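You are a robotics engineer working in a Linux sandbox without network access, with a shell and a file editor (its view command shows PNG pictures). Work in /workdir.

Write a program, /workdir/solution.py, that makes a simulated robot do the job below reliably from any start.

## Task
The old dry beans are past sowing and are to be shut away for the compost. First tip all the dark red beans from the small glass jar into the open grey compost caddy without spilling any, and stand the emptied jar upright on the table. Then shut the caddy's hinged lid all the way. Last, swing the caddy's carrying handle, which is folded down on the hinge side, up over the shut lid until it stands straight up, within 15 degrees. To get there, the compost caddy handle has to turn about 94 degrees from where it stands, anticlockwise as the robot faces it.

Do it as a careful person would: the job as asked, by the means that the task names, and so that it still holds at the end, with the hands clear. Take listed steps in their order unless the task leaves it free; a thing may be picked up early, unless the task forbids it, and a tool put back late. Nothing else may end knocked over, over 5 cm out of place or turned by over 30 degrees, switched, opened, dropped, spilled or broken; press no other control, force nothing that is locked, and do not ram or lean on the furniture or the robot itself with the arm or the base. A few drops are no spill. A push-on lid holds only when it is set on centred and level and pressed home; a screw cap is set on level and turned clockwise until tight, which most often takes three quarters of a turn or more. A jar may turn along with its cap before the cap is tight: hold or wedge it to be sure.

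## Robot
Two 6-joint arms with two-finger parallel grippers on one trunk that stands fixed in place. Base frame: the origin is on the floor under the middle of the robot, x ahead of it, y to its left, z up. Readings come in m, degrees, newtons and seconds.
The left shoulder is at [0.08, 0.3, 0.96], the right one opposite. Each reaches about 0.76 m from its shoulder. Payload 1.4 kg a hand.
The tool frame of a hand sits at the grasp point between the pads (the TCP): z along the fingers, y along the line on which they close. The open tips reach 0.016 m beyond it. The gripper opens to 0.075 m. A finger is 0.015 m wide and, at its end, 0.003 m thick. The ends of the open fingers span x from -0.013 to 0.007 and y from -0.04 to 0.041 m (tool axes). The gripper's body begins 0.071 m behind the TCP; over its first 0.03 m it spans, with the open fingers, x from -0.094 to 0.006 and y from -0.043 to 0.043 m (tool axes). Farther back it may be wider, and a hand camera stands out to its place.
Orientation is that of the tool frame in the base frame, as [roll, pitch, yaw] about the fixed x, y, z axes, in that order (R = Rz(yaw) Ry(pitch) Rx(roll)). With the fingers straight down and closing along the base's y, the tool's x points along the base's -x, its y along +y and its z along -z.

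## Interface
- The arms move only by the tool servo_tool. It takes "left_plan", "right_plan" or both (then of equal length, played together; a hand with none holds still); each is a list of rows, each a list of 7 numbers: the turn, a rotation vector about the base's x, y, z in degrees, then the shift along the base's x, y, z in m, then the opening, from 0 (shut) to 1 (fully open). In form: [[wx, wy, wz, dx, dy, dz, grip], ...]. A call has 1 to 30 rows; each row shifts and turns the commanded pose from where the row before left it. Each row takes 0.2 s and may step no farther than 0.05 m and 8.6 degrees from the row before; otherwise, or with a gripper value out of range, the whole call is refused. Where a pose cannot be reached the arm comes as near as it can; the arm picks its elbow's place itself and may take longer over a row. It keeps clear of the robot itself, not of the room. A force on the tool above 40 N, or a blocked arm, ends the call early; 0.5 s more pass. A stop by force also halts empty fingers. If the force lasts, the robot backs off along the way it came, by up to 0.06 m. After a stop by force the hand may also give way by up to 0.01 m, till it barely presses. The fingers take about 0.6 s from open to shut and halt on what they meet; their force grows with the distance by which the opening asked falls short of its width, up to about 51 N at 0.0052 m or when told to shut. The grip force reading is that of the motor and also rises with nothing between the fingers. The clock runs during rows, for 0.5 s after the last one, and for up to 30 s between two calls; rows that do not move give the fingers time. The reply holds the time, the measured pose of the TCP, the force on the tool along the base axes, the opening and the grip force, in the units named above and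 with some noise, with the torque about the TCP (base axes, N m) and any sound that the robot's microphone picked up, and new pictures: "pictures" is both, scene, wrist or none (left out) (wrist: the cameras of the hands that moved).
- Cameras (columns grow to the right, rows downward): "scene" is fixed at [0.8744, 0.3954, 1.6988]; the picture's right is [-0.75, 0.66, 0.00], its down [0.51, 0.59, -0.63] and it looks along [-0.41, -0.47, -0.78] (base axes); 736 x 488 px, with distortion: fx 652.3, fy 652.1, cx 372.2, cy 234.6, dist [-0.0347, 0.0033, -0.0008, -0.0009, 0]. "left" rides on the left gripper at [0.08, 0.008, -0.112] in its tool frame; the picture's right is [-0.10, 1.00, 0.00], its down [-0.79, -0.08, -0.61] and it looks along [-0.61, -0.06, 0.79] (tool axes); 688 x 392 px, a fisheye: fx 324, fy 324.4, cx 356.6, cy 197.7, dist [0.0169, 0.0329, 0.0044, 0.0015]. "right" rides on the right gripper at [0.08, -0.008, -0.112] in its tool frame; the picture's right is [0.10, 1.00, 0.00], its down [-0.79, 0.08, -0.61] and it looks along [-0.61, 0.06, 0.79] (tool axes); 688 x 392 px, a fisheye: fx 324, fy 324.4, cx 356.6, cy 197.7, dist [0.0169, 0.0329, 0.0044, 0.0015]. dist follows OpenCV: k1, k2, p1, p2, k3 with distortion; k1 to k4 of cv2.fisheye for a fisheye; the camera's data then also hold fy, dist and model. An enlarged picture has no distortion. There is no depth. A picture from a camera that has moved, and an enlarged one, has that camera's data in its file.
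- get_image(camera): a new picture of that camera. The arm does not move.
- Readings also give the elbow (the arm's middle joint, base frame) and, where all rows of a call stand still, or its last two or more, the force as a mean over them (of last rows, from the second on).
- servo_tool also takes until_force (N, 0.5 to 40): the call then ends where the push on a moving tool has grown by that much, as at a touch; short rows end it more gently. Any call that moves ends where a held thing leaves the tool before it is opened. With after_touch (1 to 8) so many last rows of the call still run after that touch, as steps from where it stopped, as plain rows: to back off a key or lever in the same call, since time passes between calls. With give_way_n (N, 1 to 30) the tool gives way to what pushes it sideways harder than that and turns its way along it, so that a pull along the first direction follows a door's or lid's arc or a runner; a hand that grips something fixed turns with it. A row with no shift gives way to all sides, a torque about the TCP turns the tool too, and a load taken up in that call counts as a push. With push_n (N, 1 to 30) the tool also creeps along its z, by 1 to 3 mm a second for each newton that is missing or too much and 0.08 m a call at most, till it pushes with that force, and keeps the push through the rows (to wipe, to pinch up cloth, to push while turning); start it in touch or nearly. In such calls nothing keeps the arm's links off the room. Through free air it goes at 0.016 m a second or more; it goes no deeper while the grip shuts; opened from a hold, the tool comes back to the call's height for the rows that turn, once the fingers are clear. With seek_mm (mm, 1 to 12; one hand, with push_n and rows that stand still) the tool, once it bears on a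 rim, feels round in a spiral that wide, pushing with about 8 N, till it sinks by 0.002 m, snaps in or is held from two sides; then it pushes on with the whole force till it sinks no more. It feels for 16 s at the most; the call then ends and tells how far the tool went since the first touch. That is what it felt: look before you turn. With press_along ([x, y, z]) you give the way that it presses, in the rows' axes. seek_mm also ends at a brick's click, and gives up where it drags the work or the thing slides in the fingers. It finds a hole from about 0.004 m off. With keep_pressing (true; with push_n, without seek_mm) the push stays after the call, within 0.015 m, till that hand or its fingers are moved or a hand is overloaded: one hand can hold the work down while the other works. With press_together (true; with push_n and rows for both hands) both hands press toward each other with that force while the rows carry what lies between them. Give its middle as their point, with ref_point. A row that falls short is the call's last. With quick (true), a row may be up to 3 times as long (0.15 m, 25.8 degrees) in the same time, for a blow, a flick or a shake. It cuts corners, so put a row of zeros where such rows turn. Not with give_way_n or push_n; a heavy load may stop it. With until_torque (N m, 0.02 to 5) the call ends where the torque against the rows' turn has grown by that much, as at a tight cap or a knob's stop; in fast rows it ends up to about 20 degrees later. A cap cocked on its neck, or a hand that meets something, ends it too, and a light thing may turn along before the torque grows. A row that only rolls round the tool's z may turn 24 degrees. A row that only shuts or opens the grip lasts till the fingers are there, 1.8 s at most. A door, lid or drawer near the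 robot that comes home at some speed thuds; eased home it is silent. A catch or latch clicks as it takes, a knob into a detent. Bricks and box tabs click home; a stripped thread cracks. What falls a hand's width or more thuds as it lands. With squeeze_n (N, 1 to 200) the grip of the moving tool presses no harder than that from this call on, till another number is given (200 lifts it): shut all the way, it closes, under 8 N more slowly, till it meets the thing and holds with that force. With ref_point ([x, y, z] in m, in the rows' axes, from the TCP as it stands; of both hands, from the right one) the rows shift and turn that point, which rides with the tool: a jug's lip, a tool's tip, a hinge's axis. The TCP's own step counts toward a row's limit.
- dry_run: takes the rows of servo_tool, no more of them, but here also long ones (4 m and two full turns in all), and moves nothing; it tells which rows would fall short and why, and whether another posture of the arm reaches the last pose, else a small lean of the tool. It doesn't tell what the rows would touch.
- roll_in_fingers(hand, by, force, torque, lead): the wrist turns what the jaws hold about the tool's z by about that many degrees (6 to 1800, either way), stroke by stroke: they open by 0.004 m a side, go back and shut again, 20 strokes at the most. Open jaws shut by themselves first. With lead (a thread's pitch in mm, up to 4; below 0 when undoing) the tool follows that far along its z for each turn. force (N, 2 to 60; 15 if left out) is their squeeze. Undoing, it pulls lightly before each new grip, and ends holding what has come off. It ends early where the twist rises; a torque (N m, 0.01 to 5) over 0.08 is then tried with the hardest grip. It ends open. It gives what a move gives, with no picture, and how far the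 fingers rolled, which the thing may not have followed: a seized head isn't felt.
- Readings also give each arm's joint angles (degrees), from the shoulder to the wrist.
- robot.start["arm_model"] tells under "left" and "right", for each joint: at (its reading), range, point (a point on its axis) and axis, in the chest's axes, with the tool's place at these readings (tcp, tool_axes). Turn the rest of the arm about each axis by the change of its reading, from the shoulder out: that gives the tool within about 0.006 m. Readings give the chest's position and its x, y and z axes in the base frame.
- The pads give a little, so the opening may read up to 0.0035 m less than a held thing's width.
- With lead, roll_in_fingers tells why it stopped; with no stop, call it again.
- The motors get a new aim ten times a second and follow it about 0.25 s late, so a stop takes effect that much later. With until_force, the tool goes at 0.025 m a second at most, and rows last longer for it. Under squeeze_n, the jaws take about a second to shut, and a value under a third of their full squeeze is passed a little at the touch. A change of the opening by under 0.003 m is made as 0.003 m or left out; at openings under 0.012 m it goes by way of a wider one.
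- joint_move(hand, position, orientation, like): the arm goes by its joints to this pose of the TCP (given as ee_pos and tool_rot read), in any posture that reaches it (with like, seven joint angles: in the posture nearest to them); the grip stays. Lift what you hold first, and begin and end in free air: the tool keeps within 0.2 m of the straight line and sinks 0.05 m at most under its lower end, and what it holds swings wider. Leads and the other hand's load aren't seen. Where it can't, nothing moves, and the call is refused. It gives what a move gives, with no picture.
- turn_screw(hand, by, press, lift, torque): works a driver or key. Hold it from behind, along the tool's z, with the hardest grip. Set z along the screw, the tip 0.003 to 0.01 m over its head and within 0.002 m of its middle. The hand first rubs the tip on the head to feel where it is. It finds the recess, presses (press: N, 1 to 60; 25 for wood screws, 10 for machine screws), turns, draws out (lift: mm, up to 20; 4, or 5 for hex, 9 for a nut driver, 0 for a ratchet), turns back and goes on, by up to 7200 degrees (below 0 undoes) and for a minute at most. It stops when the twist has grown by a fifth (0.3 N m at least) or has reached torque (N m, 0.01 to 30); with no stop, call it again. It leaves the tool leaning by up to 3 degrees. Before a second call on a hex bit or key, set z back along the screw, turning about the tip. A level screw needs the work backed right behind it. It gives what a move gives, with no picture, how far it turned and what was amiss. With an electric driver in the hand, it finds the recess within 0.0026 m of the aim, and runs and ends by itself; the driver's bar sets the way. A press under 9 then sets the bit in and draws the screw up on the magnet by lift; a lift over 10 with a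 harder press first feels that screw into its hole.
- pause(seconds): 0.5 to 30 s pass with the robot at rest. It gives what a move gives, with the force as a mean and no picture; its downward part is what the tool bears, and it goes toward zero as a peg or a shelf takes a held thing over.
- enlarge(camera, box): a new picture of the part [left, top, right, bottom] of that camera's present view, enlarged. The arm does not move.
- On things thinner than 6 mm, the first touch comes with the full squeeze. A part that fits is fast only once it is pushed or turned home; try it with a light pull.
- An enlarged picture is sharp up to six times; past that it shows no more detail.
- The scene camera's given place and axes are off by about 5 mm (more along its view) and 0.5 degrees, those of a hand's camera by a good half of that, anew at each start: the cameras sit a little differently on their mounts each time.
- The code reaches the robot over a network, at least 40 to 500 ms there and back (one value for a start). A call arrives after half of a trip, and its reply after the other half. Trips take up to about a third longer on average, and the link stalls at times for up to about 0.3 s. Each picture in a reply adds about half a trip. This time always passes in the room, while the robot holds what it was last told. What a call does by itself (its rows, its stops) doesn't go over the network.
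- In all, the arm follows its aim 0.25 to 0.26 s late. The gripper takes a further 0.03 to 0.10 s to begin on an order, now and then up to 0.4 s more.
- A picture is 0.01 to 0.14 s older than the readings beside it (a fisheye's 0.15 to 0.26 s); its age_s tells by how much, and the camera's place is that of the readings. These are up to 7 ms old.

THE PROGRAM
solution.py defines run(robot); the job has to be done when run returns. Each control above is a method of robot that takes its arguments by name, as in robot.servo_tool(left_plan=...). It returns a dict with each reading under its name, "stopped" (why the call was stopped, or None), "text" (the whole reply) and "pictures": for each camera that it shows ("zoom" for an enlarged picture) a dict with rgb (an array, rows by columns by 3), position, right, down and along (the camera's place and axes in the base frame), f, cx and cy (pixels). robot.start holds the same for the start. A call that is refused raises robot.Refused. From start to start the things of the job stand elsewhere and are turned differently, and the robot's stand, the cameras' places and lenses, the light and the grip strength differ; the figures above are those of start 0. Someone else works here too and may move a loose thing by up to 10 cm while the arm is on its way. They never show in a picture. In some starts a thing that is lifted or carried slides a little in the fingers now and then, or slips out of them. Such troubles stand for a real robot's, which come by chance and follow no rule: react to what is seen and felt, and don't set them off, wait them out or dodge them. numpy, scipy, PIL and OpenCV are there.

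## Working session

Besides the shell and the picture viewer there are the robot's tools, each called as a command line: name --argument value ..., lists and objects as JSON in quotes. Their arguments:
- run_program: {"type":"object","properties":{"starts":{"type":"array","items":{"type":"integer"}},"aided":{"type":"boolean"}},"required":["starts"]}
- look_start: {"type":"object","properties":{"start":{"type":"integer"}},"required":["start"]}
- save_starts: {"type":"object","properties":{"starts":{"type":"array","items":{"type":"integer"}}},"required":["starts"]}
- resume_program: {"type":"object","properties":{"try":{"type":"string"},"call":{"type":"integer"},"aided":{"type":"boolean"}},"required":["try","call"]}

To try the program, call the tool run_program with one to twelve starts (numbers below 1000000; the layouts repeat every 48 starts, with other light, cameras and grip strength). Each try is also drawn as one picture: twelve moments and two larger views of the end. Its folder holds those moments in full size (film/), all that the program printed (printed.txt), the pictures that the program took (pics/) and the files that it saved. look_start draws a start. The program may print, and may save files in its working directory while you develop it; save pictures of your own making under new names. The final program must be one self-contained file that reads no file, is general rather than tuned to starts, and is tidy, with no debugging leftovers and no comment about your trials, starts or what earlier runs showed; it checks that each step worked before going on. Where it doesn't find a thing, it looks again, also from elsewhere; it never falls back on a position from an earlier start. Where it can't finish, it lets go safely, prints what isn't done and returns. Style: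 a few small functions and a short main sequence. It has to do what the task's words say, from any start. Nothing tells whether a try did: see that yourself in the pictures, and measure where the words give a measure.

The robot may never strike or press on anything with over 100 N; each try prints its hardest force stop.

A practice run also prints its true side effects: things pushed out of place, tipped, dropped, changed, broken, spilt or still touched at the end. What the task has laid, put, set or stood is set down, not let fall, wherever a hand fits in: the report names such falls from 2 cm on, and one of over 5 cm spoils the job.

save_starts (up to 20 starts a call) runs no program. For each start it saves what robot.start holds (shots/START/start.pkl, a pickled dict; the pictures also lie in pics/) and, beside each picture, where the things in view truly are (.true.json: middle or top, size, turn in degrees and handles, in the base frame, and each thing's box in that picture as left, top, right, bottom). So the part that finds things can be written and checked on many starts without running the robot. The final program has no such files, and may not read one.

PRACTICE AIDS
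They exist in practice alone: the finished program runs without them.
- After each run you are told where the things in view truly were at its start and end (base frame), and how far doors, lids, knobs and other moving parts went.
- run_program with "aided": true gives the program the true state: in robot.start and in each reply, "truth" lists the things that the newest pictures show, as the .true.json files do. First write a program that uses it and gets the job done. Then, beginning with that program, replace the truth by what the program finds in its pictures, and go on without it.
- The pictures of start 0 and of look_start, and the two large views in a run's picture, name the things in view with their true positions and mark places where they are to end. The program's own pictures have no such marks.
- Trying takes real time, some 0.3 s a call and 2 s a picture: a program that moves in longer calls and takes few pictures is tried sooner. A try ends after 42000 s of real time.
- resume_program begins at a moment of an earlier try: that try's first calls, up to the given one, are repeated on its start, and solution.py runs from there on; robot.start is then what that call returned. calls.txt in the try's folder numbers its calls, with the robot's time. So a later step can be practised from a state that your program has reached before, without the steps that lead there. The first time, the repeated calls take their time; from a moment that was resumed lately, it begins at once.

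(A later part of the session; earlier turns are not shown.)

View /workdir/runs/032_start139/film.png

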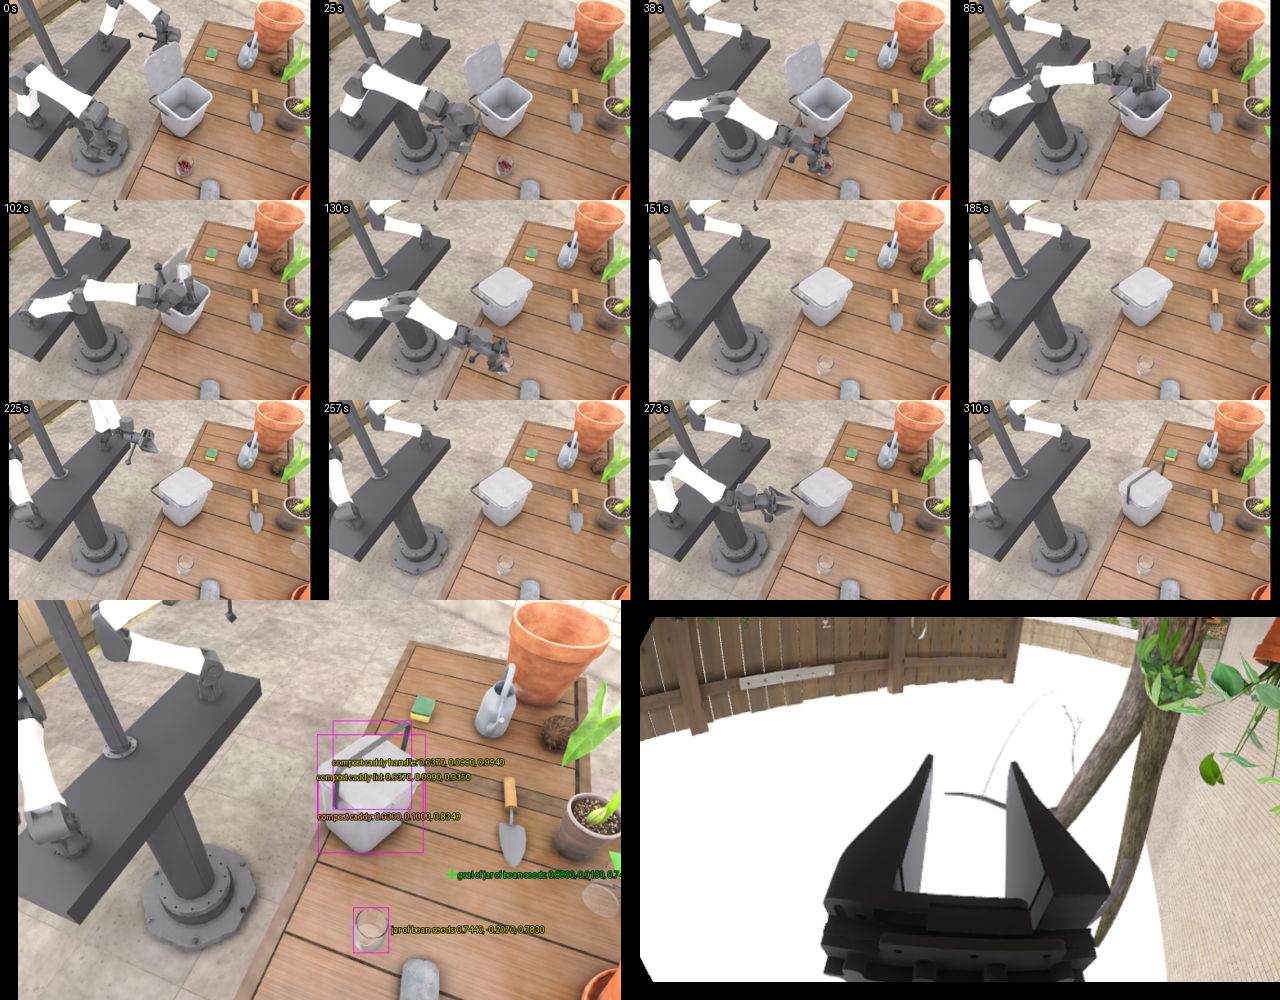

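```bash
cd /workdir/dev; ls; ls src; wc -l src/*; cat build.py; cat ed.py; cat wrap.py
```

```text
P.pkl
__pycache__
a.txt
a0.txt
a1.txt
b.txt
build.py
cl.py
core.py
d1.py
dry.py
e1.py
e10.py
e11.py
e12.py
e13.py
e14.py
e2.py
e20.py
e21.py
e22.py
e23.py
e24.py
e25.py
e26.py
e3.py
e4.py
e5.py
e6.py
e7.py
e8.py
e9.py
ed.py
f1.py
g1.py
g10.py
g11.py
g12.py
g2.py
g3.py
g4.py
g5.py
g6.py
g7.py
g8.py
g9.py
hs.pkl
jars.pkl
jt.py
k1.py
k2.pkl
k2.py
k3.py
k4.py
k5.py
k6.py
kin.py
l1.py
layouts.pkl
lib.py
m.py
m0.png
m1.png
main.py
main_024.py
main_026.py
main_028.py
mont.py
motion.py
o.txt
o0.txt
o1.txt
o2.txt
ov.py
p1.py
p2.py
pg.py
r1.py
r2.py
r3.py
r4.py
r5.py
r6.py
r7.py
r8.py
sd.py
skip.txt
sm.py
src
src_020
src_024
src_026
src_028
src_029
stub.py
t2.py
t3.py
t4.py
t5.py
t6.py
t7.py
t8.py
tab.py
tr.py
v.png
v1.py
v2.png
v2.py
v3.py
v4.py
w1.npy
w1.py
w2.py
wrap.py
x1.py
x2.py
x3.py
a_base.py
b_vision.py
c_plan.py
d_motion.py
  259 src/a_base.py
  246 src/b_vision.py
  248 src/c_plan.py
  503 src/d_motion.py
 1256 total
import re
out=''
for f in ('a_base','b_vision','c_plan','d_motion'):
    s=open(f'/workdir/dev/src/{f}.py').read()
    out+=re.sub(r'from [abc]_\w+ import \*\n','',s)
open('/workdir/dev/main.py','w').write(out)
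A,B,C,D=('/workdir/dev/src/%s.py'%n for n in ('a_base','b_vision','c_plan','d_motion'))
W='/workdir/dev/wrap.py'
def sub(f,a,b):
    s=open(f).read(); assert s.count(a)==1,(f,s.count(a),a); open(f,'w').write(s.replace(a,b))
def cut(f,a,b,new):
    s=open(f).read(); i=s.index(a); j=s.index(b,i+1) if b else len(s); open(f,'w').write(s[:i]+new+s[j:])
"""Logging harness round main.py (development only)."""
import sys,pickle,time,traceback,functools,numpy as np
sys.path.insert(0,'/workdir/dev')
import main as M
OUT=sys.stdout
M.print=lambda *a:(print(' '.join(map(str,a))[:110]),log('PRINT',*a))
np.set_printoptions(precision=3,suppress=True,linewidth=200)
LOG=open('log.txt','w'); REC=[]; S={}; CALLS=[]; LIMIT=330
class Enough(BaseException): pass
def log(*a): print('%5.1f'%S.get('t',0),*a,file=LOG,flush=True)
def truth(name):
    return S.get('truth',{}).get(name)
class Spy:
    def __init__(s,r): s.r=r; s.start=r.start; s.Refused=r.Refused; s.note(r.start,'start'); s.n=0
    def note(s,o,what):
        S['t']=o.get('time_s',S.get('t',0))
        for t in o.get('truth') or []: S.setdefault('truth',{})[t['name']]=t
        ex=[l for l in o['text'].split('\n') if l and not l.startswith(('time_s','left_','right_','chest')) and 'allow a turn' not in l and 'stops so far' not in l] if what in('servo_tool','joint_move') else []
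        if ex: log('   !',S.get('n'),[e[:230] for e in ex if 'picture' not in e and 'truth' not in e])
    def __getattr__(s,k):
        def f(**kw):
            o=getattr(s.r,k)(**kw); s.n+=1; S['n']=s.n; s.note(o,k); CALLS.append(dict(n=s.n,kind=k,step=S.get('step'),kw=kw,o={a:b for a,b in o.items() if a not in('pictures','arm_model')},truth=dict(S.get('truth',{}))))
            if s.n>=LIMIT: raise Enough()
            return o
        return f
def hook(owner,name,after):
    f=getattr(owner,name)
    @functools.wraps(f)
    def g(*a,**k):
        t=time.time(); o=f(*a,**k); after(o,time.time()-t,*a,**k); return o
    setattr(owner,name,g)
def tj():
    t=truth('jar of bean seeds'); return None if t is None else np.array(t['centre'])
def tc():
    c,l=truth('compost caddy'),truth('compost caddy lid')
    if c is None: return None
    d=np.array(l['pivot'][:2])-c['centre'][:2]; return M.standing(*c['centre'][:2],np.arctan2(d[1],d[0]))
def mm(v): return (np.asarray(v)*1000).round().astype(int)
def ej(p): return mm(p[:3,3]+.043*p[:3,2]-tj()) if tj() is not None and p is not None else None
def ec(p):
    if tc() is None or p is None: return None
    r=M.row(tc(),p); return np.r_[mm(r[3:]),round(r[2])]
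def now(n): t=truth(n); return t and t['now']
def on_view(v,dt,scene,camera='scene',picture=None):
    a=[a for a in scene.arms if a.hand==camera]; c=scene.carrier
    REC.append(dict(n=S.get('n',0),step=S.get('step'),camera=camera,picture=v.picture,blockers=v.blockers,correction=0,truth=dict(S.get('truth',{})),caddy=scene.caddy,jar=scene.jar,lid=scene.lid,handle=scene.handle,pose=a[0].pose if a else None,held=c and c.pose@c.jar,fits=[]))
    if c: log('   held jar err',ej(c.pose@c.jar),'tilt %.0f'%np.degrees(M.tilt_of(c.pose@c.jar)),(truth('jar of bean seeds') or {}).get('tilt'),'w',c.width)
def install():
    sw=M.Arm.follow
    def fo(a,path,pace=1.0):
        if len(path)==15 and S.get('step')=='raise_handle': S['scene'].view(a.hand)
        sw(a,path,pace)
    M.Arm.follow=fo
    hook(M.Scene,'__init__',lambda o,dt,s,r:S.update(scene=s))
    hook(M.Scene,'view',on_view)
    hook(M.Scene,'update',lambda o,dt,s,v,th:log('update',S.get('n'),sorted(th),'missing',sorted(o),'caddy',ec(s.caddy),'jar',None if s.carrier else ej(s.jar),'scores',[round(float(f[2]),2) for f in REC[-1]['fits']]))
    hook(M,'fit',lambda o,dt,v,p,*a,**k:REC[-1]['fits'].append((p,o[0],o[1])))
    hook(M,'sight_jar',lambda o,dt,s,v,g,sl:log('empty_jar' if s.emptied else 'sight_jar',S['n'],'moved',mm((o-g)[:3,3]),'err',ej(o),'inhand',mm(M.place(M.inverse(REC[-1]['pose']),(o[:3,3]+[0,0,.06])[None])[0]),'%.2f'%REC[-1]['fits'][-1][2]))
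    hook(M,'sight_caddy',lambda o,dt,s,a,v,c,sl:log('sight_caddy',S['n'],'turn',M.row(c,o)[:3].round(),'%.2f'%REC[-1]['fits'][-1][2]))
    hook(M,'lined_up',lambda o,dt,c,se,p:log('   lined_up',mm((o-c)[:3,3]),'err',ec(o)))
    def hj(o,dt,a,v):
        h=M.inverse(a.jar); log('held: pitch %.0f h %.0f d %.0f'%(np.degrees(-np.arcsin(h[2,2])),h[2,3]*1e3,h[0,3]*1e3),'%.2f'%(REC[-1]['fits'] or [[0,0,0]])[-1][2])
    hook(M,'sight_held_jar',hj)
    hook(M,'handle_angle',lambda o,dt,*a:log('handle %.1f'%np.degrees(o),'-','true',now('compost caddy handle'),'lid',now('compost caddy lid')))
    hook(M,'bean_area',lambda o,dt,*a:log('bean_area %.0f mm2'%(o*1e6)))
    for n in ('plan_grasp','plan_nudge','plan_press','plan_swing'): hook(M,n,lambda o,dt,h,*a,n=n:log(n,h,'%.1f'%o[1]))
    hook(M,'plan_rest',lambda o,dt,h,j,*a:log('plan_rest',mm(M.row(j,o)[3:5]),'%.0f'%M.row(j,o)[2]))
    def pp(o,dt,h,c,j,so,t):
        u=o[0][:,2,:3]; log('plan_pour %.1f'%o[1],'to %.0f'%np.degrees(M.tilt_of(o[0][-1])),'side',np.degrees(np.arctan2(-u[:,1],-u[:,0]))[::4].round(),'gap',mm(M.gaps(h,M.posture(h,o[0]@M.inverse(j)),M.hand_balls(.066,j),so).min()))
    hook(M,'plan_pour',pp)
    hook(M,'plan_route',lambda o,dt,h,a,b,sh,so,j=None:log('route',h,'gap',mm(M.gaps(h,o,sh,so).min()),'table',mm(M.gaps(h,o,sh,[M.table_top()]).min()),'%.1fs'%dt))
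    f=M.Arm.settle
    def settle(a,*x,**k):
        n=S['n']; e=mm((a.pose-M.tool_at(a.hand,a.goal))[:3,3]); f(a,*x,**k); log('   settle',e,'->',mm((a.pose-M.tool_at(a.hand,a.goal))[:3,3]),S['n']-n,np.degrees(a.trim+np.zeros(6)).round(1))
    M.Arm.settle=settle
    hook(M.Arm,'grip',lambda o,dt,a,w,**k:log('grip',a.hand,w,'->',a.width))
    for n in ('clear_view','empty_jar','nudge_lid','press_lid','raise_handle','withdraw','set_down','let_go'):
        def mk(f,n=n):
            @functools.wraps(f)
            def g(*a,**k):
                log('==',n,'call',S.get('n',0))
                if n not in('set_down','let_go'): S['step']=n
                try: return f(*a,**k)
                except M.Hitch as e: log('HITCH',n,e); raise
            return g
        setattr(M,n,mk(getattr(M,n)))
    skip=open('/workdir/dev/skip.txt').read().split()
    M.STEPS[:]=[(getattr(M,f.__name__),w) for f,w in M.STEPS if f.__name__ not in skip]
def run(robot):
    install(); t=time.time()
    try: M.run(Spy(robot))
    except Enough: print('CUT')
    except Exception: log(traceback.format_exc()); print('CRASH',traceback.format_exc()[-300:])
    log('end real %.0f'%(time.time()-t)); pickle.dump(REC,open('rec.pkl','wb')); pickle.dump(CALLS,open('calls.pkl','wb'))
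```

```bash
cd /workdir/dev; cat src/a_base.py src/b_vision.py
```

```text
"""Tip the beans into the compost caddy, shut its lid and stand its handle up."""
from contextlib import suppress
from itertools import product

import cv2
import numpy as np
from scipy.spatial.transform import Rotation

X, Y, UP = np.eye(3)
rad = np.radians
RNG = np.random.default_rng(0)

# The things of the job (m). The caddy's frame stands on the table, with x toward the lid's hinge.
TABLE = 0.74
JAR_R, JAR_H = 0.033, 0.085
RIM, HINGE, PIVOT = 0.188, (0.095, 0, 0.189), (0, 0, 0.16)
HANDLE_R, HANDLE_W, HANDLE_BEND, STRAP = 0.127, 0.113, 0.015, (0.0075, 0.0027)
LID_OPEN, HANDLE_DOWN, SWING_TO = rad([108, -94, 4])
FULL_JAR, EMPTY_JAR = 2.2, 1.2
POUR_FROM, POUR_TO, POUR_BEST = rad([66, 122, 140])

# The arms. A posture is (base yaw, shoulder, elbow, wrist pitch, wrist yaw, roll).
BASE = {"left": np.array([0.06, 0.3, 0.96]), "right": np.array([0.06, -0.3, 0.96])}
PARK = {"left": rad([45, -60, 130, 25, 0, 0]), "right": rad([-45, -60, 130, 25, 0, 0])}
LOOKOUTS = rad([[0, 80, 70, 0, 0], [5, 80, 85, 0, 0]])
OFFSET, UPPER, FORE, LINK, CRANK = 0.02, 0.264, 0.2522, 0.074, rad(13.76)
TCP = np.array([0.044, 0, 0.1663])
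LOW, HIGH = rad([-140, -88, 31, -88, -88, -118]), rad([140, 118, 165, 88, 88, 118])
REACH, FOLD = 0.5095, rad(178)
STIFFNESS = np.array([80, 80, 80, 10, 10, 10])
OPEN, WIDE, FORK = 0.075, 0.038, 0.028
PAD = np.array([[-30, 0, -25], [-13, 0, 16], [7, 0, 16], [5, 0, -25]]) / 1e3
CAMERA, GAZE = np.array([0.08, 0, -0.112]), np.array([-0.42, 0, 0.9075])


class Hitch(Exception):
    """A step didn't work, and may be tried again; the message says what was seen or felt."""


# ---------------------------------------------------------------- poses (4 x 4, any number at once)

def dot(a, b):
    return (a * b).sum(-1)


def unit(v):
    return v / (np.linalg.norm(v, axis=-1, keepdims=True) + 1e-12)


def frame(position=(0, 0, 0), axes=np.eye(3)):
    position, axes = np.asarray(position, float), np.asarray(axes, float)
    pose = np.zeros(np.broadcast_shapes(position.shape[:-1], axes.shape[:-2]) + (4, 4))
    pose[..., :3, :3], pose[..., :3, 3], pose[..., 3, 3] = axes, position, 1
    return pose


def shift(x=0, y=0, z=0):
    return frame(np.stack(np.broadcast_arrays(x, y, z), -1))


def turn(axis, angle):
    angle = np.asarray(angle, float)[..., None, None]
    k = np.cross(np.eye(3), axis)
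    return frame(axes=np.eye(3) + np.sin(angle) * k + (1 - np.cos(angle)) * (k @ k))


def inverse(pose):
    axes = np.swapaxes(pose[..., :3, :3], -1, -2)
    return frame(-(axes @ pose[..., :3, 3:])[..., 0], axes)


def place(pose, points):
    return points @ np.swapaxes(pose[..., :3, :3], -1, -2) + pose[..., None, :3, 3]


def apart(a, b):
    return np.linalg.norm((a - b)[..., :3, 3], axis=-1)


def row(a, b):
    """The turn (degrees) and shift that lead from pose a to pose b."""
    return np.r_[Rotation.from_matrix(b[:3, :3] @ a[:3, :3].T).as_rotvec(degrees=True), (b - a)[:3, 3]]


def resample(path, at):
    return np.stack([np.interp(at, np.arange(len(path)), column) for column in np.transpose(path)], -1)


LEVEL = frame(axes=np.array([-UP, Y, X]).T)


def search(cost, low, high, chains=4, rounds=40, seeds=400, brood=32):
    """The cheapest point of a box and its cost, by an evolution strategy; cost rates many points at once."""
    low, span, n = np.array(low, float), np.subtract(high, low), len(low)

    def rate(points):
        return cost(low + span * points.reshape(-1, n)).reshape(points.shape[:-1])

    pool = RNG.random((chains, seeds, n))
    pool[0, 0] = 0.5
    mean = pool[np.arange(chains), rate(pool).argmin(1)]
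    spread = np.tile(0.01 * np.eye(n), (chains, 1, 1))
    for _ in range(rounds):
        steps = RNG.normal(size=(chains, brood, n)) @ np.linalg.cholesky(spread).swapaxes(1, 2)
        trial = np.clip(mean[:, None] + steps, 0, 1)
        trial[:, 0] = mean
        elite = np.take_along_axis(trial, rate(trial).argsort(1)[:, :brood // 4, None], 1)
        moves = elite - mean[:, None]
        spread = 0.75 * spread + moves.swapaxes(1, 2) @ moves / brood + 1e-9 * np.eye(n)
        mean = elite.mean(1)
    costs = rate(mean)
    return low + span * mean[costs.argmin()], costs.min()


# ---------------------------------------------------------------- the arm's model

def chain(hand, q):
    """The frames of upper arm, forearm, wrist and tool in posture q."""
    upper = frame(BASE[hand]) @ turn(UP, q[..., 0]) @ shift(OFFSET) @ turn(Y, q[..., 1])
    fore = upper @ shift(z=UPPER) @ turn(Y, q[..., 2] - CRANK)
    wrist = fore @ shift(z=FORE) @ turn(Y, q[..., 3] + CRANK) @ shift(z=LINK)
    return upper, fore, wrist, wrist @ turn(X, -q[..., 4]) @ turn(UP, q[..., 5]) @ frame(TCP)


def tool_at(hand, q):
    return chain(hand, q)[-1]


def solve(hand, pose):
    """The posture for a tool pose, and how much reach is left there."""
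    x, z = pose[..., :3, 0], pose[..., :3, 2]
    wrist = pose[..., :3, 3] - pose[..., :3, :3] @ TCP - BASE[hand]
    out = unit(wrist * [1, 1, 0])
    pitch = np.arctan2(-z[..., 2], dot(z, out)) + np.pi / 2
    under = np.cos(pitch)[..., None] * out - np.sin(pitch)[..., None] * UP
    r, h = dot(wrist, out) - OFFSET - LINK * np.sin(pitch), wrist[..., 2] - LINK * np.cos(pitch)
    span = np.clip(np.hypot(r, h), 0.05, REACH)
    bend = np.arccos((span**2 - UPPER**2 - FORE**2) / (2 * UPPER * FORE))
    lean = np.arctan2(r, h) - np.arctan2(FORE * np.sin(bend), UPPER + FORE * np.cos(bend))
    q = [np.arctan2(wrist[..., 1], wrist[..., 0]), lean, bend + CRANK, pitch - lean - bend - CRANK,
         np.arcsin(np.clip(dot(z, np.cross(UP, out)), -1, 1)), np.arctan2(dot(x, np.cross(z, under)), dot(x, under))]
    return np.stack(q, -1), REACH - np.hypot(r, h)


def posture(hand, pose):
    return solve(hand, pose)[0]


def levers(hand, q):
    """How far the tool moves for each radian of each joint."""
    at = tool_at(hand, q[..., None, :] + 1e-4 * np.eye(7, 6))[..., :3, 3]
    return (at[..., :6, :] - at[..., 6:, :]) / 1e-4


def give(hand, q):
    """How far the soft joints let the tool sink for each newton on it."""
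    return (levers(hand, q)[..., 2] ** 2 / STIFFNESS).sum(-1)


def steer(hand, q, way):
    """The least change of posture that shifts the tool that way."""
    ways = levers(hand, q)
    return ways @ np.linalg.solve(ways.T @ ways + 0.004 * np.eye(3), way)


def joint_room(q):
    """How far the arm is from a joint's end, from folding its hand onto itself and from having its wrist over its base."""
    lean = np.cumsum(q[..., 1:4], -1) - [0, CRANK, 0]
    out = OFFSET + np.sin(lean) @ [UPPER, FORE, LINK]
    return np.min([(q - LOW).min(-1), (HIGH - q).min(-1), FOLD - q[..., 2] - q[..., 3], 4 * (out - 0.055)], 0)


# Balls (x, y, z, radius) that fill each part in its own frame.
FINGER = np.array([[0, 1, 10, 5], [-8, 2, 4, 5], [1, 3, -4, 6], [-14, 4, -8, 7], [-2, 6, -18, 8], [-22, 7, -22, 9],
                   [-6, 10, -36, 12], [-34, 11, -38, 13], [-10, 15, -58, 18], [-44, 15, -58, 18], [-78, 16, -64, 18]]) / 1e3
PALM = np.array([[x, y, -83, 17] for x in (-8, -44, -80) for y in (-32, 0, 32)] + [[-44, 0, z, 33] for z in (-112, -145, -178)]
                + [[-82, 0, -110, 20], [5, 0, -128, 14], [30, 0, -128, 14], [55, 0, -128, 14], [88, 0, -123, 19]]) / 1e3
WRIST = np.array([[-64, 0, 0, 42], [-10, 0, -72, 48], [-50, 0, -60, 36]]) / 1e3
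FOREARM = np.array([[0, 0, 0, 48], [-25, 0, 50, 42], [-22, 0, 100, 38], [-15, 0, 150, 38], [-8, 0, 200, 38]]) / 1e3
UPPERARM = np.array([[0, 0, z, 42] for z in (150, 210)]) / 1e3
TIPS = 16


def hand_balls(width, jar=None):
    """The balls of the hand, the fingertips' first, and of a jar held at that pose in the tool frame."""
    fingers = np.stack([(FINGER + [0, width / 2, 0, 0]) * [1, side, 1, 1] for side in (1, -1)], 1).reshape(-1, 4)
    held = [] if jar is None else [np.c_[place(jar, np.outer([0.015, 0.07], UP)), [0.036, 0.036]]]
    return np.vstack([fingers, PALM, *held])


def arm_balls(hand, q, shape):
    parts = [UPPERARM, FOREARM, WRIST, shape][::-1]
    centres = [place(pose, part[:, :3]) for pose, part in zip(chain(hand, q)[::-1], parts)]
    return np.concatenate(centres, -2).astype(np.float32), np.vstack(parts)[:, 3].astype(np.float32)


# ---------------------------------------------------------------- the room's model

def slab(pose, half, corner=0.0):
    """A solid: a box about a pose, its upright edges rounded."""
    return inverse(pose).astype(np.float32), np.float32(half), np.float32(corner)


def distance(points, solid):
    to_local, half, corner = solid
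    d = np.abs(place(to_local, points)) - half
    a, b, up = d[..., 0] + corner, d[..., 1] + corner, d[..., 2]
    flat = np.hypot(np.maximum(a, 0), np.maximum(b, 0)) + np.minimum(np.maximum(a, b), 0) - corner
    return np.hypot(np.maximum(flat, 0), np.maximum(up, 0)) + np.minimum(np.maximum(flat, up), 0)


def displaced(solids, by):
    return [(to_local @ inverse(by), half, corner) for to_local, half, corner in solids]


def standing(x, y, yaw=0):
    return shift(x, y, TABLE) @ turn(UP, yaw)


def lid_frame(caddy, angle):
    return caddy @ frame(HINGE) @ turn(Y, angle)


def handle_frame(caddy, angle):
    return caddy @ frame(PIVOT) @ turn(Y, -angle)


def strap(u):
    """A frame on the handle's strap, u along it from the middle, in the handle's frame; z points inward."""
    straight, sign = HANDLE_W - HANDLE_BEND, np.sign(u)
    bend = np.clip((np.abs(u) - straight) / HANDLE_BEND, 0, np.pi / 2)
    rest = np.maximum(np.abs(u) - straight - HANDLE_BEND * np.pi / 2, 0)
    return (shift(0, np.clip(u, -straight, straight), HANDLE_R - HANDLE_BEND) @ turn(X, -sign * bend)
            @ shift(0, sign * rest, HANDLE_BEND) @ turn(X, np.pi))


def body_solids(caddy):
    return [slab(caddy @ shift(z=RIM / 2), (0.095, 0.108, RIM / 2), 0.032)]


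def lid_solids(caddy, angle, thick=0.014):
    return [slab(lid_frame(caddy, angle) @ shift(-0.098, 0, 0.013 - thick / 2), (0.098, 0.108, thick / 2), 0.032)]


def handle_solids(caddy, angle):
    return [slab(handle_frame(caddy, angle) @ shift(z=HANDLE_R / 2), (STRAP[0], HANDLE_W + STRAP[1], HANDLE_R / 2 + STRAP[1]))]


def jar_solids(jar):
    return [slab(jar @ shift(z=JAR_H / 2), (JAR_R, JAR_R, JAR_H / 2), JAR_R)]


def table_top(height=TABLE):
    return slab(shift(z=height - 0.5), (3, 3, 0.5))


TRUNK = [slab(shift(0.02, 0, 0.84), (0.135, 0.44, 0.065)), slab(shift(z=1.4), (0.06, 0.06, 0.5), 0.06)]
# The part of the table that is kept for tall things: the watering can on the left, the potted plants behind it.
PLANTS = [slab(shift(0.18, 0.72, 0.5), (0.3, 0.3, 0.445), 0.05), slab(turn(UP, rad(45)) @ shift(1.09, 0.1, 0.5), (0.3, 0.4, 0.56), 0.07)]
from a_base import *


# ---------------------------------------------------------------- seeing

class View:
    """A picture, with its camera and the maps that the models are matched against."""

    def __init__(self, picture, blockers):
        self.picture, self.blockers = picture, blockers
        self.eye = np.array(picture["position"], float)
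        self.axes = np.array([picture["right"], picture["down"], picture["along"]], float)
        rgb = cv2.GaussianBlur(picture["rgb"].astype(np.float32), (0, 0), 1.0)
        r, g, b = cv2.split(rgb)
        tint = np.log((rgb + 10) / (g[..., None] + 10))
        more_red, _, more_blue = cv2.split(tint - np.median(tint, (0, 1)))
        self.red = np.clip(np.min([more_red + more_blue, 2 * (more_red - more_blue), 0.5 + more_blue], 0) / 0.12 - 1, 0, 1)
        warmth = np.log((np.maximum(r, g) + 10) / (b + 10))
        self.grey = np.clip((0.19 - warmth + np.percentile(warmth, 10)) / 0.08, 0, 1)
        self.light = np.log(rgb.mean(2) + 15)
        self.edges = self.edge_distances(np.dstack([self.light, 2 * np.log((r + 15) / (b + 15))]))

    @staticmethod
    def edge_distances(layers):
        """For eight directions, how far each pixel is from an edge that runs that way."""
        dx, dy = cv2.Sobel(layers, -1, 1, 0), cv2.Sobel(layers, -1, 0, 1)
        best = np.hypot(dx, dy).argmax(2)[..., None]
        dx, dy = (np.take_along_axis(d, best, 2)[..., 0] * 1000 for d in (dx, dy))
        strong = max(180.0, 3.0 * float(np.median(np.hypot(dx, dy))))
        edge = cv2.Canny(dx.astype(np.int16), dy.astype(np.int16), strong / 2, strong, L2gradient=True) > 0
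        way = np.arctan2(dx, -dy)
        along = [edge & (np.abs(np.sin(way - k * np.pi / 8)) < 0.33) for k in range(8)]
        return np.stack([cv2.distanceTransform((~a).astype(np.uint8), cv2.DIST_L2, 5) for a in along], -1)

    def project(self, points):
        p = self.picture
        x, y, z = np.moveaxis((points - self.eye) @ self.axes.T, -1, 0)
        r = np.hypot(x, y) + 1e-9
        if p.get("model") == "fisheye":
            angle = np.arctan2(r, z)
            scale = angle * np.polyval([*p["dist"][::-1], 1], np.minimum(angle, 1.3) ** 2) / r
        else:
            z = np.maximum(z, 1e-3)
            scale = np.polyval([*p.get("dist", [0, 0])[1::-1], 1], np.minimum(r / z, 1) ** 2) / z
        return p["cx"] + p["f"] * x * scale, p["cy"] + p.get("fy", p["f"]) * y * scale

    def pick(self, layer, pixels, *more, outside=0.0):
        u, v = (np.rint(c).astype(int) for c in pixels)
        rows, columns = layer.shape[:2]
        inside = (u >= 0) & (u < columns) & (v >= 0) & (v < rows)
        return np.where(inside, layer[(v.clip(0, rows - 1), u.clip(0, columns - 1), *more)], outside)

    def pixels_per_metre(self, point):
        return self.picture["f"] / np.linalg.norm(point - self.eye)

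    def shows(self, points, solids=()):
        """Which points lie in the picture, and behind neither the robot nor the solids."""
        way = unit(self.eye - points)
        seen = self.pick(self.light, self.project(points)) > 0
        reach = np.linalg.norm(self.eye - points, axis=-1, keepdims=True)
        for centres, radii in self.blockers:
            offsets = centres - points[:, None]
            along = np.clip(dot(offsets, way[:, None]), 0, reach)
            beside = np.linalg.norm(offsets - along[..., None] * way[:, None], axis=-1) > radii
            seen &= (beside | (np.linalg.norm(centres - self.eye, axis=-1) < 0.04)).all(1)
        ray = points[:, None] + np.minimum(np.arange(0.008, 0.35, 0.008), reach)[..., None] * way[:, None]
        for solid in solids:
            seen &= distance(ray, solid).min(1) > 0
        return seen

    def misses(self, starts, ends):
        """How many pixels each dash lies from an edge of the picture that runs its way."""
        (u, v), (u2, v2) = self.project(starts), self.project(ends)
        way = np.rint(np.arctan2(v2 - v, u2 - u) * 8 / np.pi).astype(int) % 8
        return self.pick(self.edges, (u, v), way, outside=99)

    def match(self, poses, dashes, tolerance):
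        """For each pose, the share of a model's dashes that lie on edges of the picture."""
        off = self.misses(place(poses, dashes[:, 0]), place(poses, dashes[:, 1]))
        scale = tolerance * self.pixels_per_metre(poses[..., :3, 3].reshape(-1, 3).mean(0))
        return (1 / (1 + (off / scale) ** 2)).sum(-1) / max(len(dashes), 20)

    def mean(self, layer, poses, points, outside=0.0):
        return self.pick(layer, self.project(place(poses, points)), outside=outside).mean(-1)


def ring(half_x, half_y, corner, z):
    """A closed, level, rounded rectangle."""
    angles = np.concatenate([np.linspace(k, k + 1, 7) for k in range(4)]) * np.pi / 2
    signs = np.repeat([[1, 1], [-1, 1], [-1, -1], [1, -1]], 7, 0)
    flat = signs * [half_x - corner, half_y - corner] + corner * np.c_[np.cos(angles), np.sin(angles)]
    return np.c_[np.vstack([flat, flat[:1]]), np.full(29, z)]


def contour(eye, *rings):
    """The outline, seen from the eye, of the convex body that the rings span."""
    cloud = np.vstack(rings)
    ahead = unit(cloud.mean(0) - eye)
    side = unit(np.cross(ahead, UP))
    flat = (cloud - eye) @ np.array([side, np.cross(ahead, side)]).T / dot(cloud - eye, ahead)[:, None]
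    corners = cv2.convexHull(flat.astype(np.float32), returnPoints=False)[:, 0]
    return cloud[np.r_[corners, corners[0]]]


def dashed(lines, spacing):
    """Evenly spaced short dashes, each a pair of points, along some lines."""
    dashes = []
    for line in lines:
        run = np.r_[0, np.cumsum(np.linalg.norm(np.diff(line, axis=0), axis=1))]
        at = np.arange(spacing / 3, run[-1] - 0.002, spacing)[:, None] + [0, 0.002]
        dashes.append(np.stack([np.interp(at, run, c) for c in line.T], -1))
    return np.vstack(dashes)


def fit(view, pose, dashes_at, slack, swivel, bonus=lambda poses: 0):
    """The pose near a guess at which a model matches best, and its score.

    The model may shift by slack and turn by swivel (each along its x, y, z); the second pass is a finer one.
    """
    for share, tolerance, chains in ((1, 0.004, 6), (0.4, 0.0015, 3)):
        dashes = dashes_at(pose)
        if len(dashes) < 8:
            return pose, 0.0
        middle = frame(dashes[:, 0].mean(0))

        def moved(v):
            return pose @ middle @ frame(v[..., :3], Rotation.from_rotvec(v[..., 3:]).as_matrix()) @ inverse(middle)

        def cost(v):
            poses = moved(v)
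            return 0.02 * ((v / (box + 1e-9)) ** 2).sum(-1) - view.match(poses, dashes, tolerance) - bonus(poses)

        box = share * np.r_[slack, swivel]
        v, price = search(cost, -box, box, chains=chains, rounds=22)
        pose = moved(v)
    return pose, -price


def handle_lines(eye, angle):
    """Both edges of the handle's strap, seen from the eye, in the caddy's frame."""
    at = handle_frame(frame(), angle) @ strap(np.linspace(-0.225, 0.225, 91))
    across = unit(np.cross(at[:, :3, 1], eye - at[:, :3, 3]))
    half = np.hypot(STRAP[0] * dot(across, at[:, :3, 0]), STRAP[1] * dot(across, at[:, :3, 2]))[:, None]
    return [at[:, :3, 3] + half * across, at[:, :3, 3] - half * across]


def rings(*sections):
    """Level sections of the caddy, each given as half its depth, its corners' radius and its height."""
    return [ring(half, half + 0.013, corner, z) for half, corner, z in sections]


TUB = rings((0.075, 0.028, 0.002), (0.0885, 0.03, 0.178))
BAND = rings((0.095, 0.038, 0.178), (0.095, 0.038, RIM))
MOUTH = rings((0.086, 0.028, RIM))
COVER = np.vstack(rings((0.091, 0.032, -0.0005), (0.095, 0.036, 0.004), (0.095, 0.036, 0.008), (0.0935, 0.034, 0.011), (0.09, 0.031, 0.0125)))


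def caddy_dashes(view, caddy, lid, handle, spacing=0.012, hidden_by=()):
    """The edges of the caddy that show in this view, in its own frame; the handle's if its angle is given."""
    eye = place(inverse(caddy), view.eye[None])[0]
    cover = lid_frame(frame(), lid) @ shift(-0.095)
    lines = [] if handle is None else handle_lines(eye, handle)
    lines += [contour(eye, *TUB), contour(eye, place(cover, COVER)), *BAND, *MOUTH]
    solids = [slab(caddy @ shift(z=0.09), (0.07, 0.083, 0.09), 0.026), slab(caddy @ shift(z=0.14), (0.08, 0.093, 0.04), 0.028),
              slab(caddy @ shift(z=0.182), (0.092, 0.105, 0.005), 0.036), slab(caddy @ cover @ shift(z=0.006), (0.09, 0.103, 0.006), 0.034)]
    dashes = dashed(lines, spacing)
    return dashes[view.shows(place(caddy, dashes[:, 0]), [*solids, *hidden_by])]


def fit_caddy(view, caddy, lid, handle):
    return fit(view, caddy, lambda pose: caddy_dashes(view, pose, lid, handle), [0.02, 0.02, 0], [0, 0, 0.15])


CORE = np.vstack([ring(0.06, 0.07, 0.03, z)[:28:3] for z in (0.03, 0.08, 0.13, 0.18)])


def fit_near_caddy(view, caddy, lid, handle, slack, hidden_by=()):
    """The caddy's pose in a hand camera's view, and its score; the hand's own errors make it seem to lean."""
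    core = CORE[view.shows(place(caddy, CORE), hidden_by)]
    greyness = (lambda poses: 0.3 * view.mean(view.grey, poses, core, outside=0.8)) if len(core) else (lambda poses: 0.25)
    return fit(view, caddy, lambda pose: caddy_dashes(view, pose, lid, handle, 0.005, hidden_by), [slack] * 3, [2.5 * slack] * 3, greyness)


def spot_caddy(view, lid, handle, yaws):
    """The likeliest pose of the caddy anywhere before the robot, at one of these yaws, and its score."""
    x, y = (c.ravel() for c in np.meshgrid(np.arange(0.3, 0.85, 0.012), np.arange(-0.4, 0.45, 0.012)))
    found, blockers, view.blockers = [], view.blockers, ()
    for yaw in yaws:
        poses = standing(x, y, yaw)
        scores = view.match(poses, caddy_dashes(view, standing(0.55, 0, yaw), lid, handle, 0.025), 0.006)
        found.append((scores.max(), poses[scores.argmax()]))
    view.blockers = blockers
    found.sort(key=lambda one: -one[0])
    return max((fit_caddy(view, pose, lid, handle) for _, pose in found[:6]), key=lambda one: one[1])


BEANS = np.vstack([ring(0.02, 0.02, 0.02, z)[:28:3] for z in (0.015, 0.03)])


def jar_dashes(view, jar, solids=()):
    eye = place(inverse(jar), view.eye[None])[0]
    foot, rim = ring(JAR_R, JAR_R, JAR_R, 0.002), ring(JAR_R, JAR_R, JAR_R, JAR_H)
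    dashes = dashed([contour(eye, foot, rim), ring(0.031, 0.031, 0.031, JAR_H)], 0.004)
    return dashes[view.shows(place(jar, dashes[:, 0]), solids)]


def fit_jar(view, jar, solids, slack, swivel):
    """The pose of the jar with its beans near a guess, and its score."""
    beans = BEANS[view.shows(place(jar, BEANS), solids)]
    redness = (lambda poses: 0.4 * view.mean(view.red, poses, beans)) if len(beans) else (lambda poses: 0)
    return fit(view, jar, lambda pose: jar_dashes(view, pose, solids), slack, swivel, redness)


def spot_jar(view, solids):
    """The pose of the jar, found by its patch of dark red anywhere within reach; None if there is no such patch."""
    poses = standing(*(c.ravel() for c in np.meshgrid(np.arange(0.15, 0.9, 0.008), np.arange(-0.9, 0.9, 0.008))))
    in_reach = np.min([apart(poses, standing(*base[:2])) for base in BASE.values()], 0) < 0.82
    poses = poses[in_reach & (np.min([distance(poses[:, :3, 3] + 0.04 * UP, solid) for solid in solids], 0) > 0.01)]
    patch = view.mean(view.red, poses, BEANS) - view.mean(view.red, poses, ring(0.06, 0.06, 0.06, 0.02)[::2])
    patch *= view.mean(view.light, poses, BEANS) < np.median(view.light) - 0.1
    pose, score = fit_jar(view, poses[patch.argmax()], solids, [0.03, 0.03, 0], [0, 0, 0])
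    return pose if patch.max() > 0.4 and score > 0.45 else None


def bean_area(view, jar):
    """How much of the jar's inside is bean red, in square metres."""
    inside = np.zeros(view.red.shape, np.uint8)
    corners = np.stack(view.project(place(jar, contour(place(inverse(jar), view.eye[None])[0], ring(0.03, 0.03, 0.03, 0), ring(0.03, 0.03, 0.03, 0.03)))), -1)
    cv2.fillConvexPoly(inside, corners.astype(np.int32), 1)
    blobs = cv2.morphologyEx(inside * (view.red > 0.5), cv2.MORPH_OPEN, np.ones((5, 5)))
    return blobs.sum() / view.pixels_per_metre(jar[:3, 3]) ** 2


def handle_angle(view, caddy):
    """The angle at which a grey strap shows with both its edges; if it shows at none, it is folded down at the back."""
    eye, shut = place(inverse(caddy), view.eye[None])[0], body_solids(caddy) + lid_solids(caddy, 0)

    def evidence(angle):
        edges = place(caddy, np.array(handle_lines(eye, angle)))
        off = view.misses(edges[:, :-1], edges[:, 1:]).max(0) / view.pixels_per_metre(caddy[:3, 3])
        seen = view.shows(edges[0, :-1], shut) & view.shows(edges[1, :-1], shut)
        grey = view.pick(view.grey, view.project(edges[:, :-1].mean(0)))
        return (grey / (1 + (off / 0.003) ** 2))[seen].sum() / max(seen.sum(), 30)

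    angle = max(rad(np.r_[-30:31:1.5, 88:98:1.5]), key=evidence)
    return angle if evidence(angle) > 0.43 else HANDLE_DOWN
```

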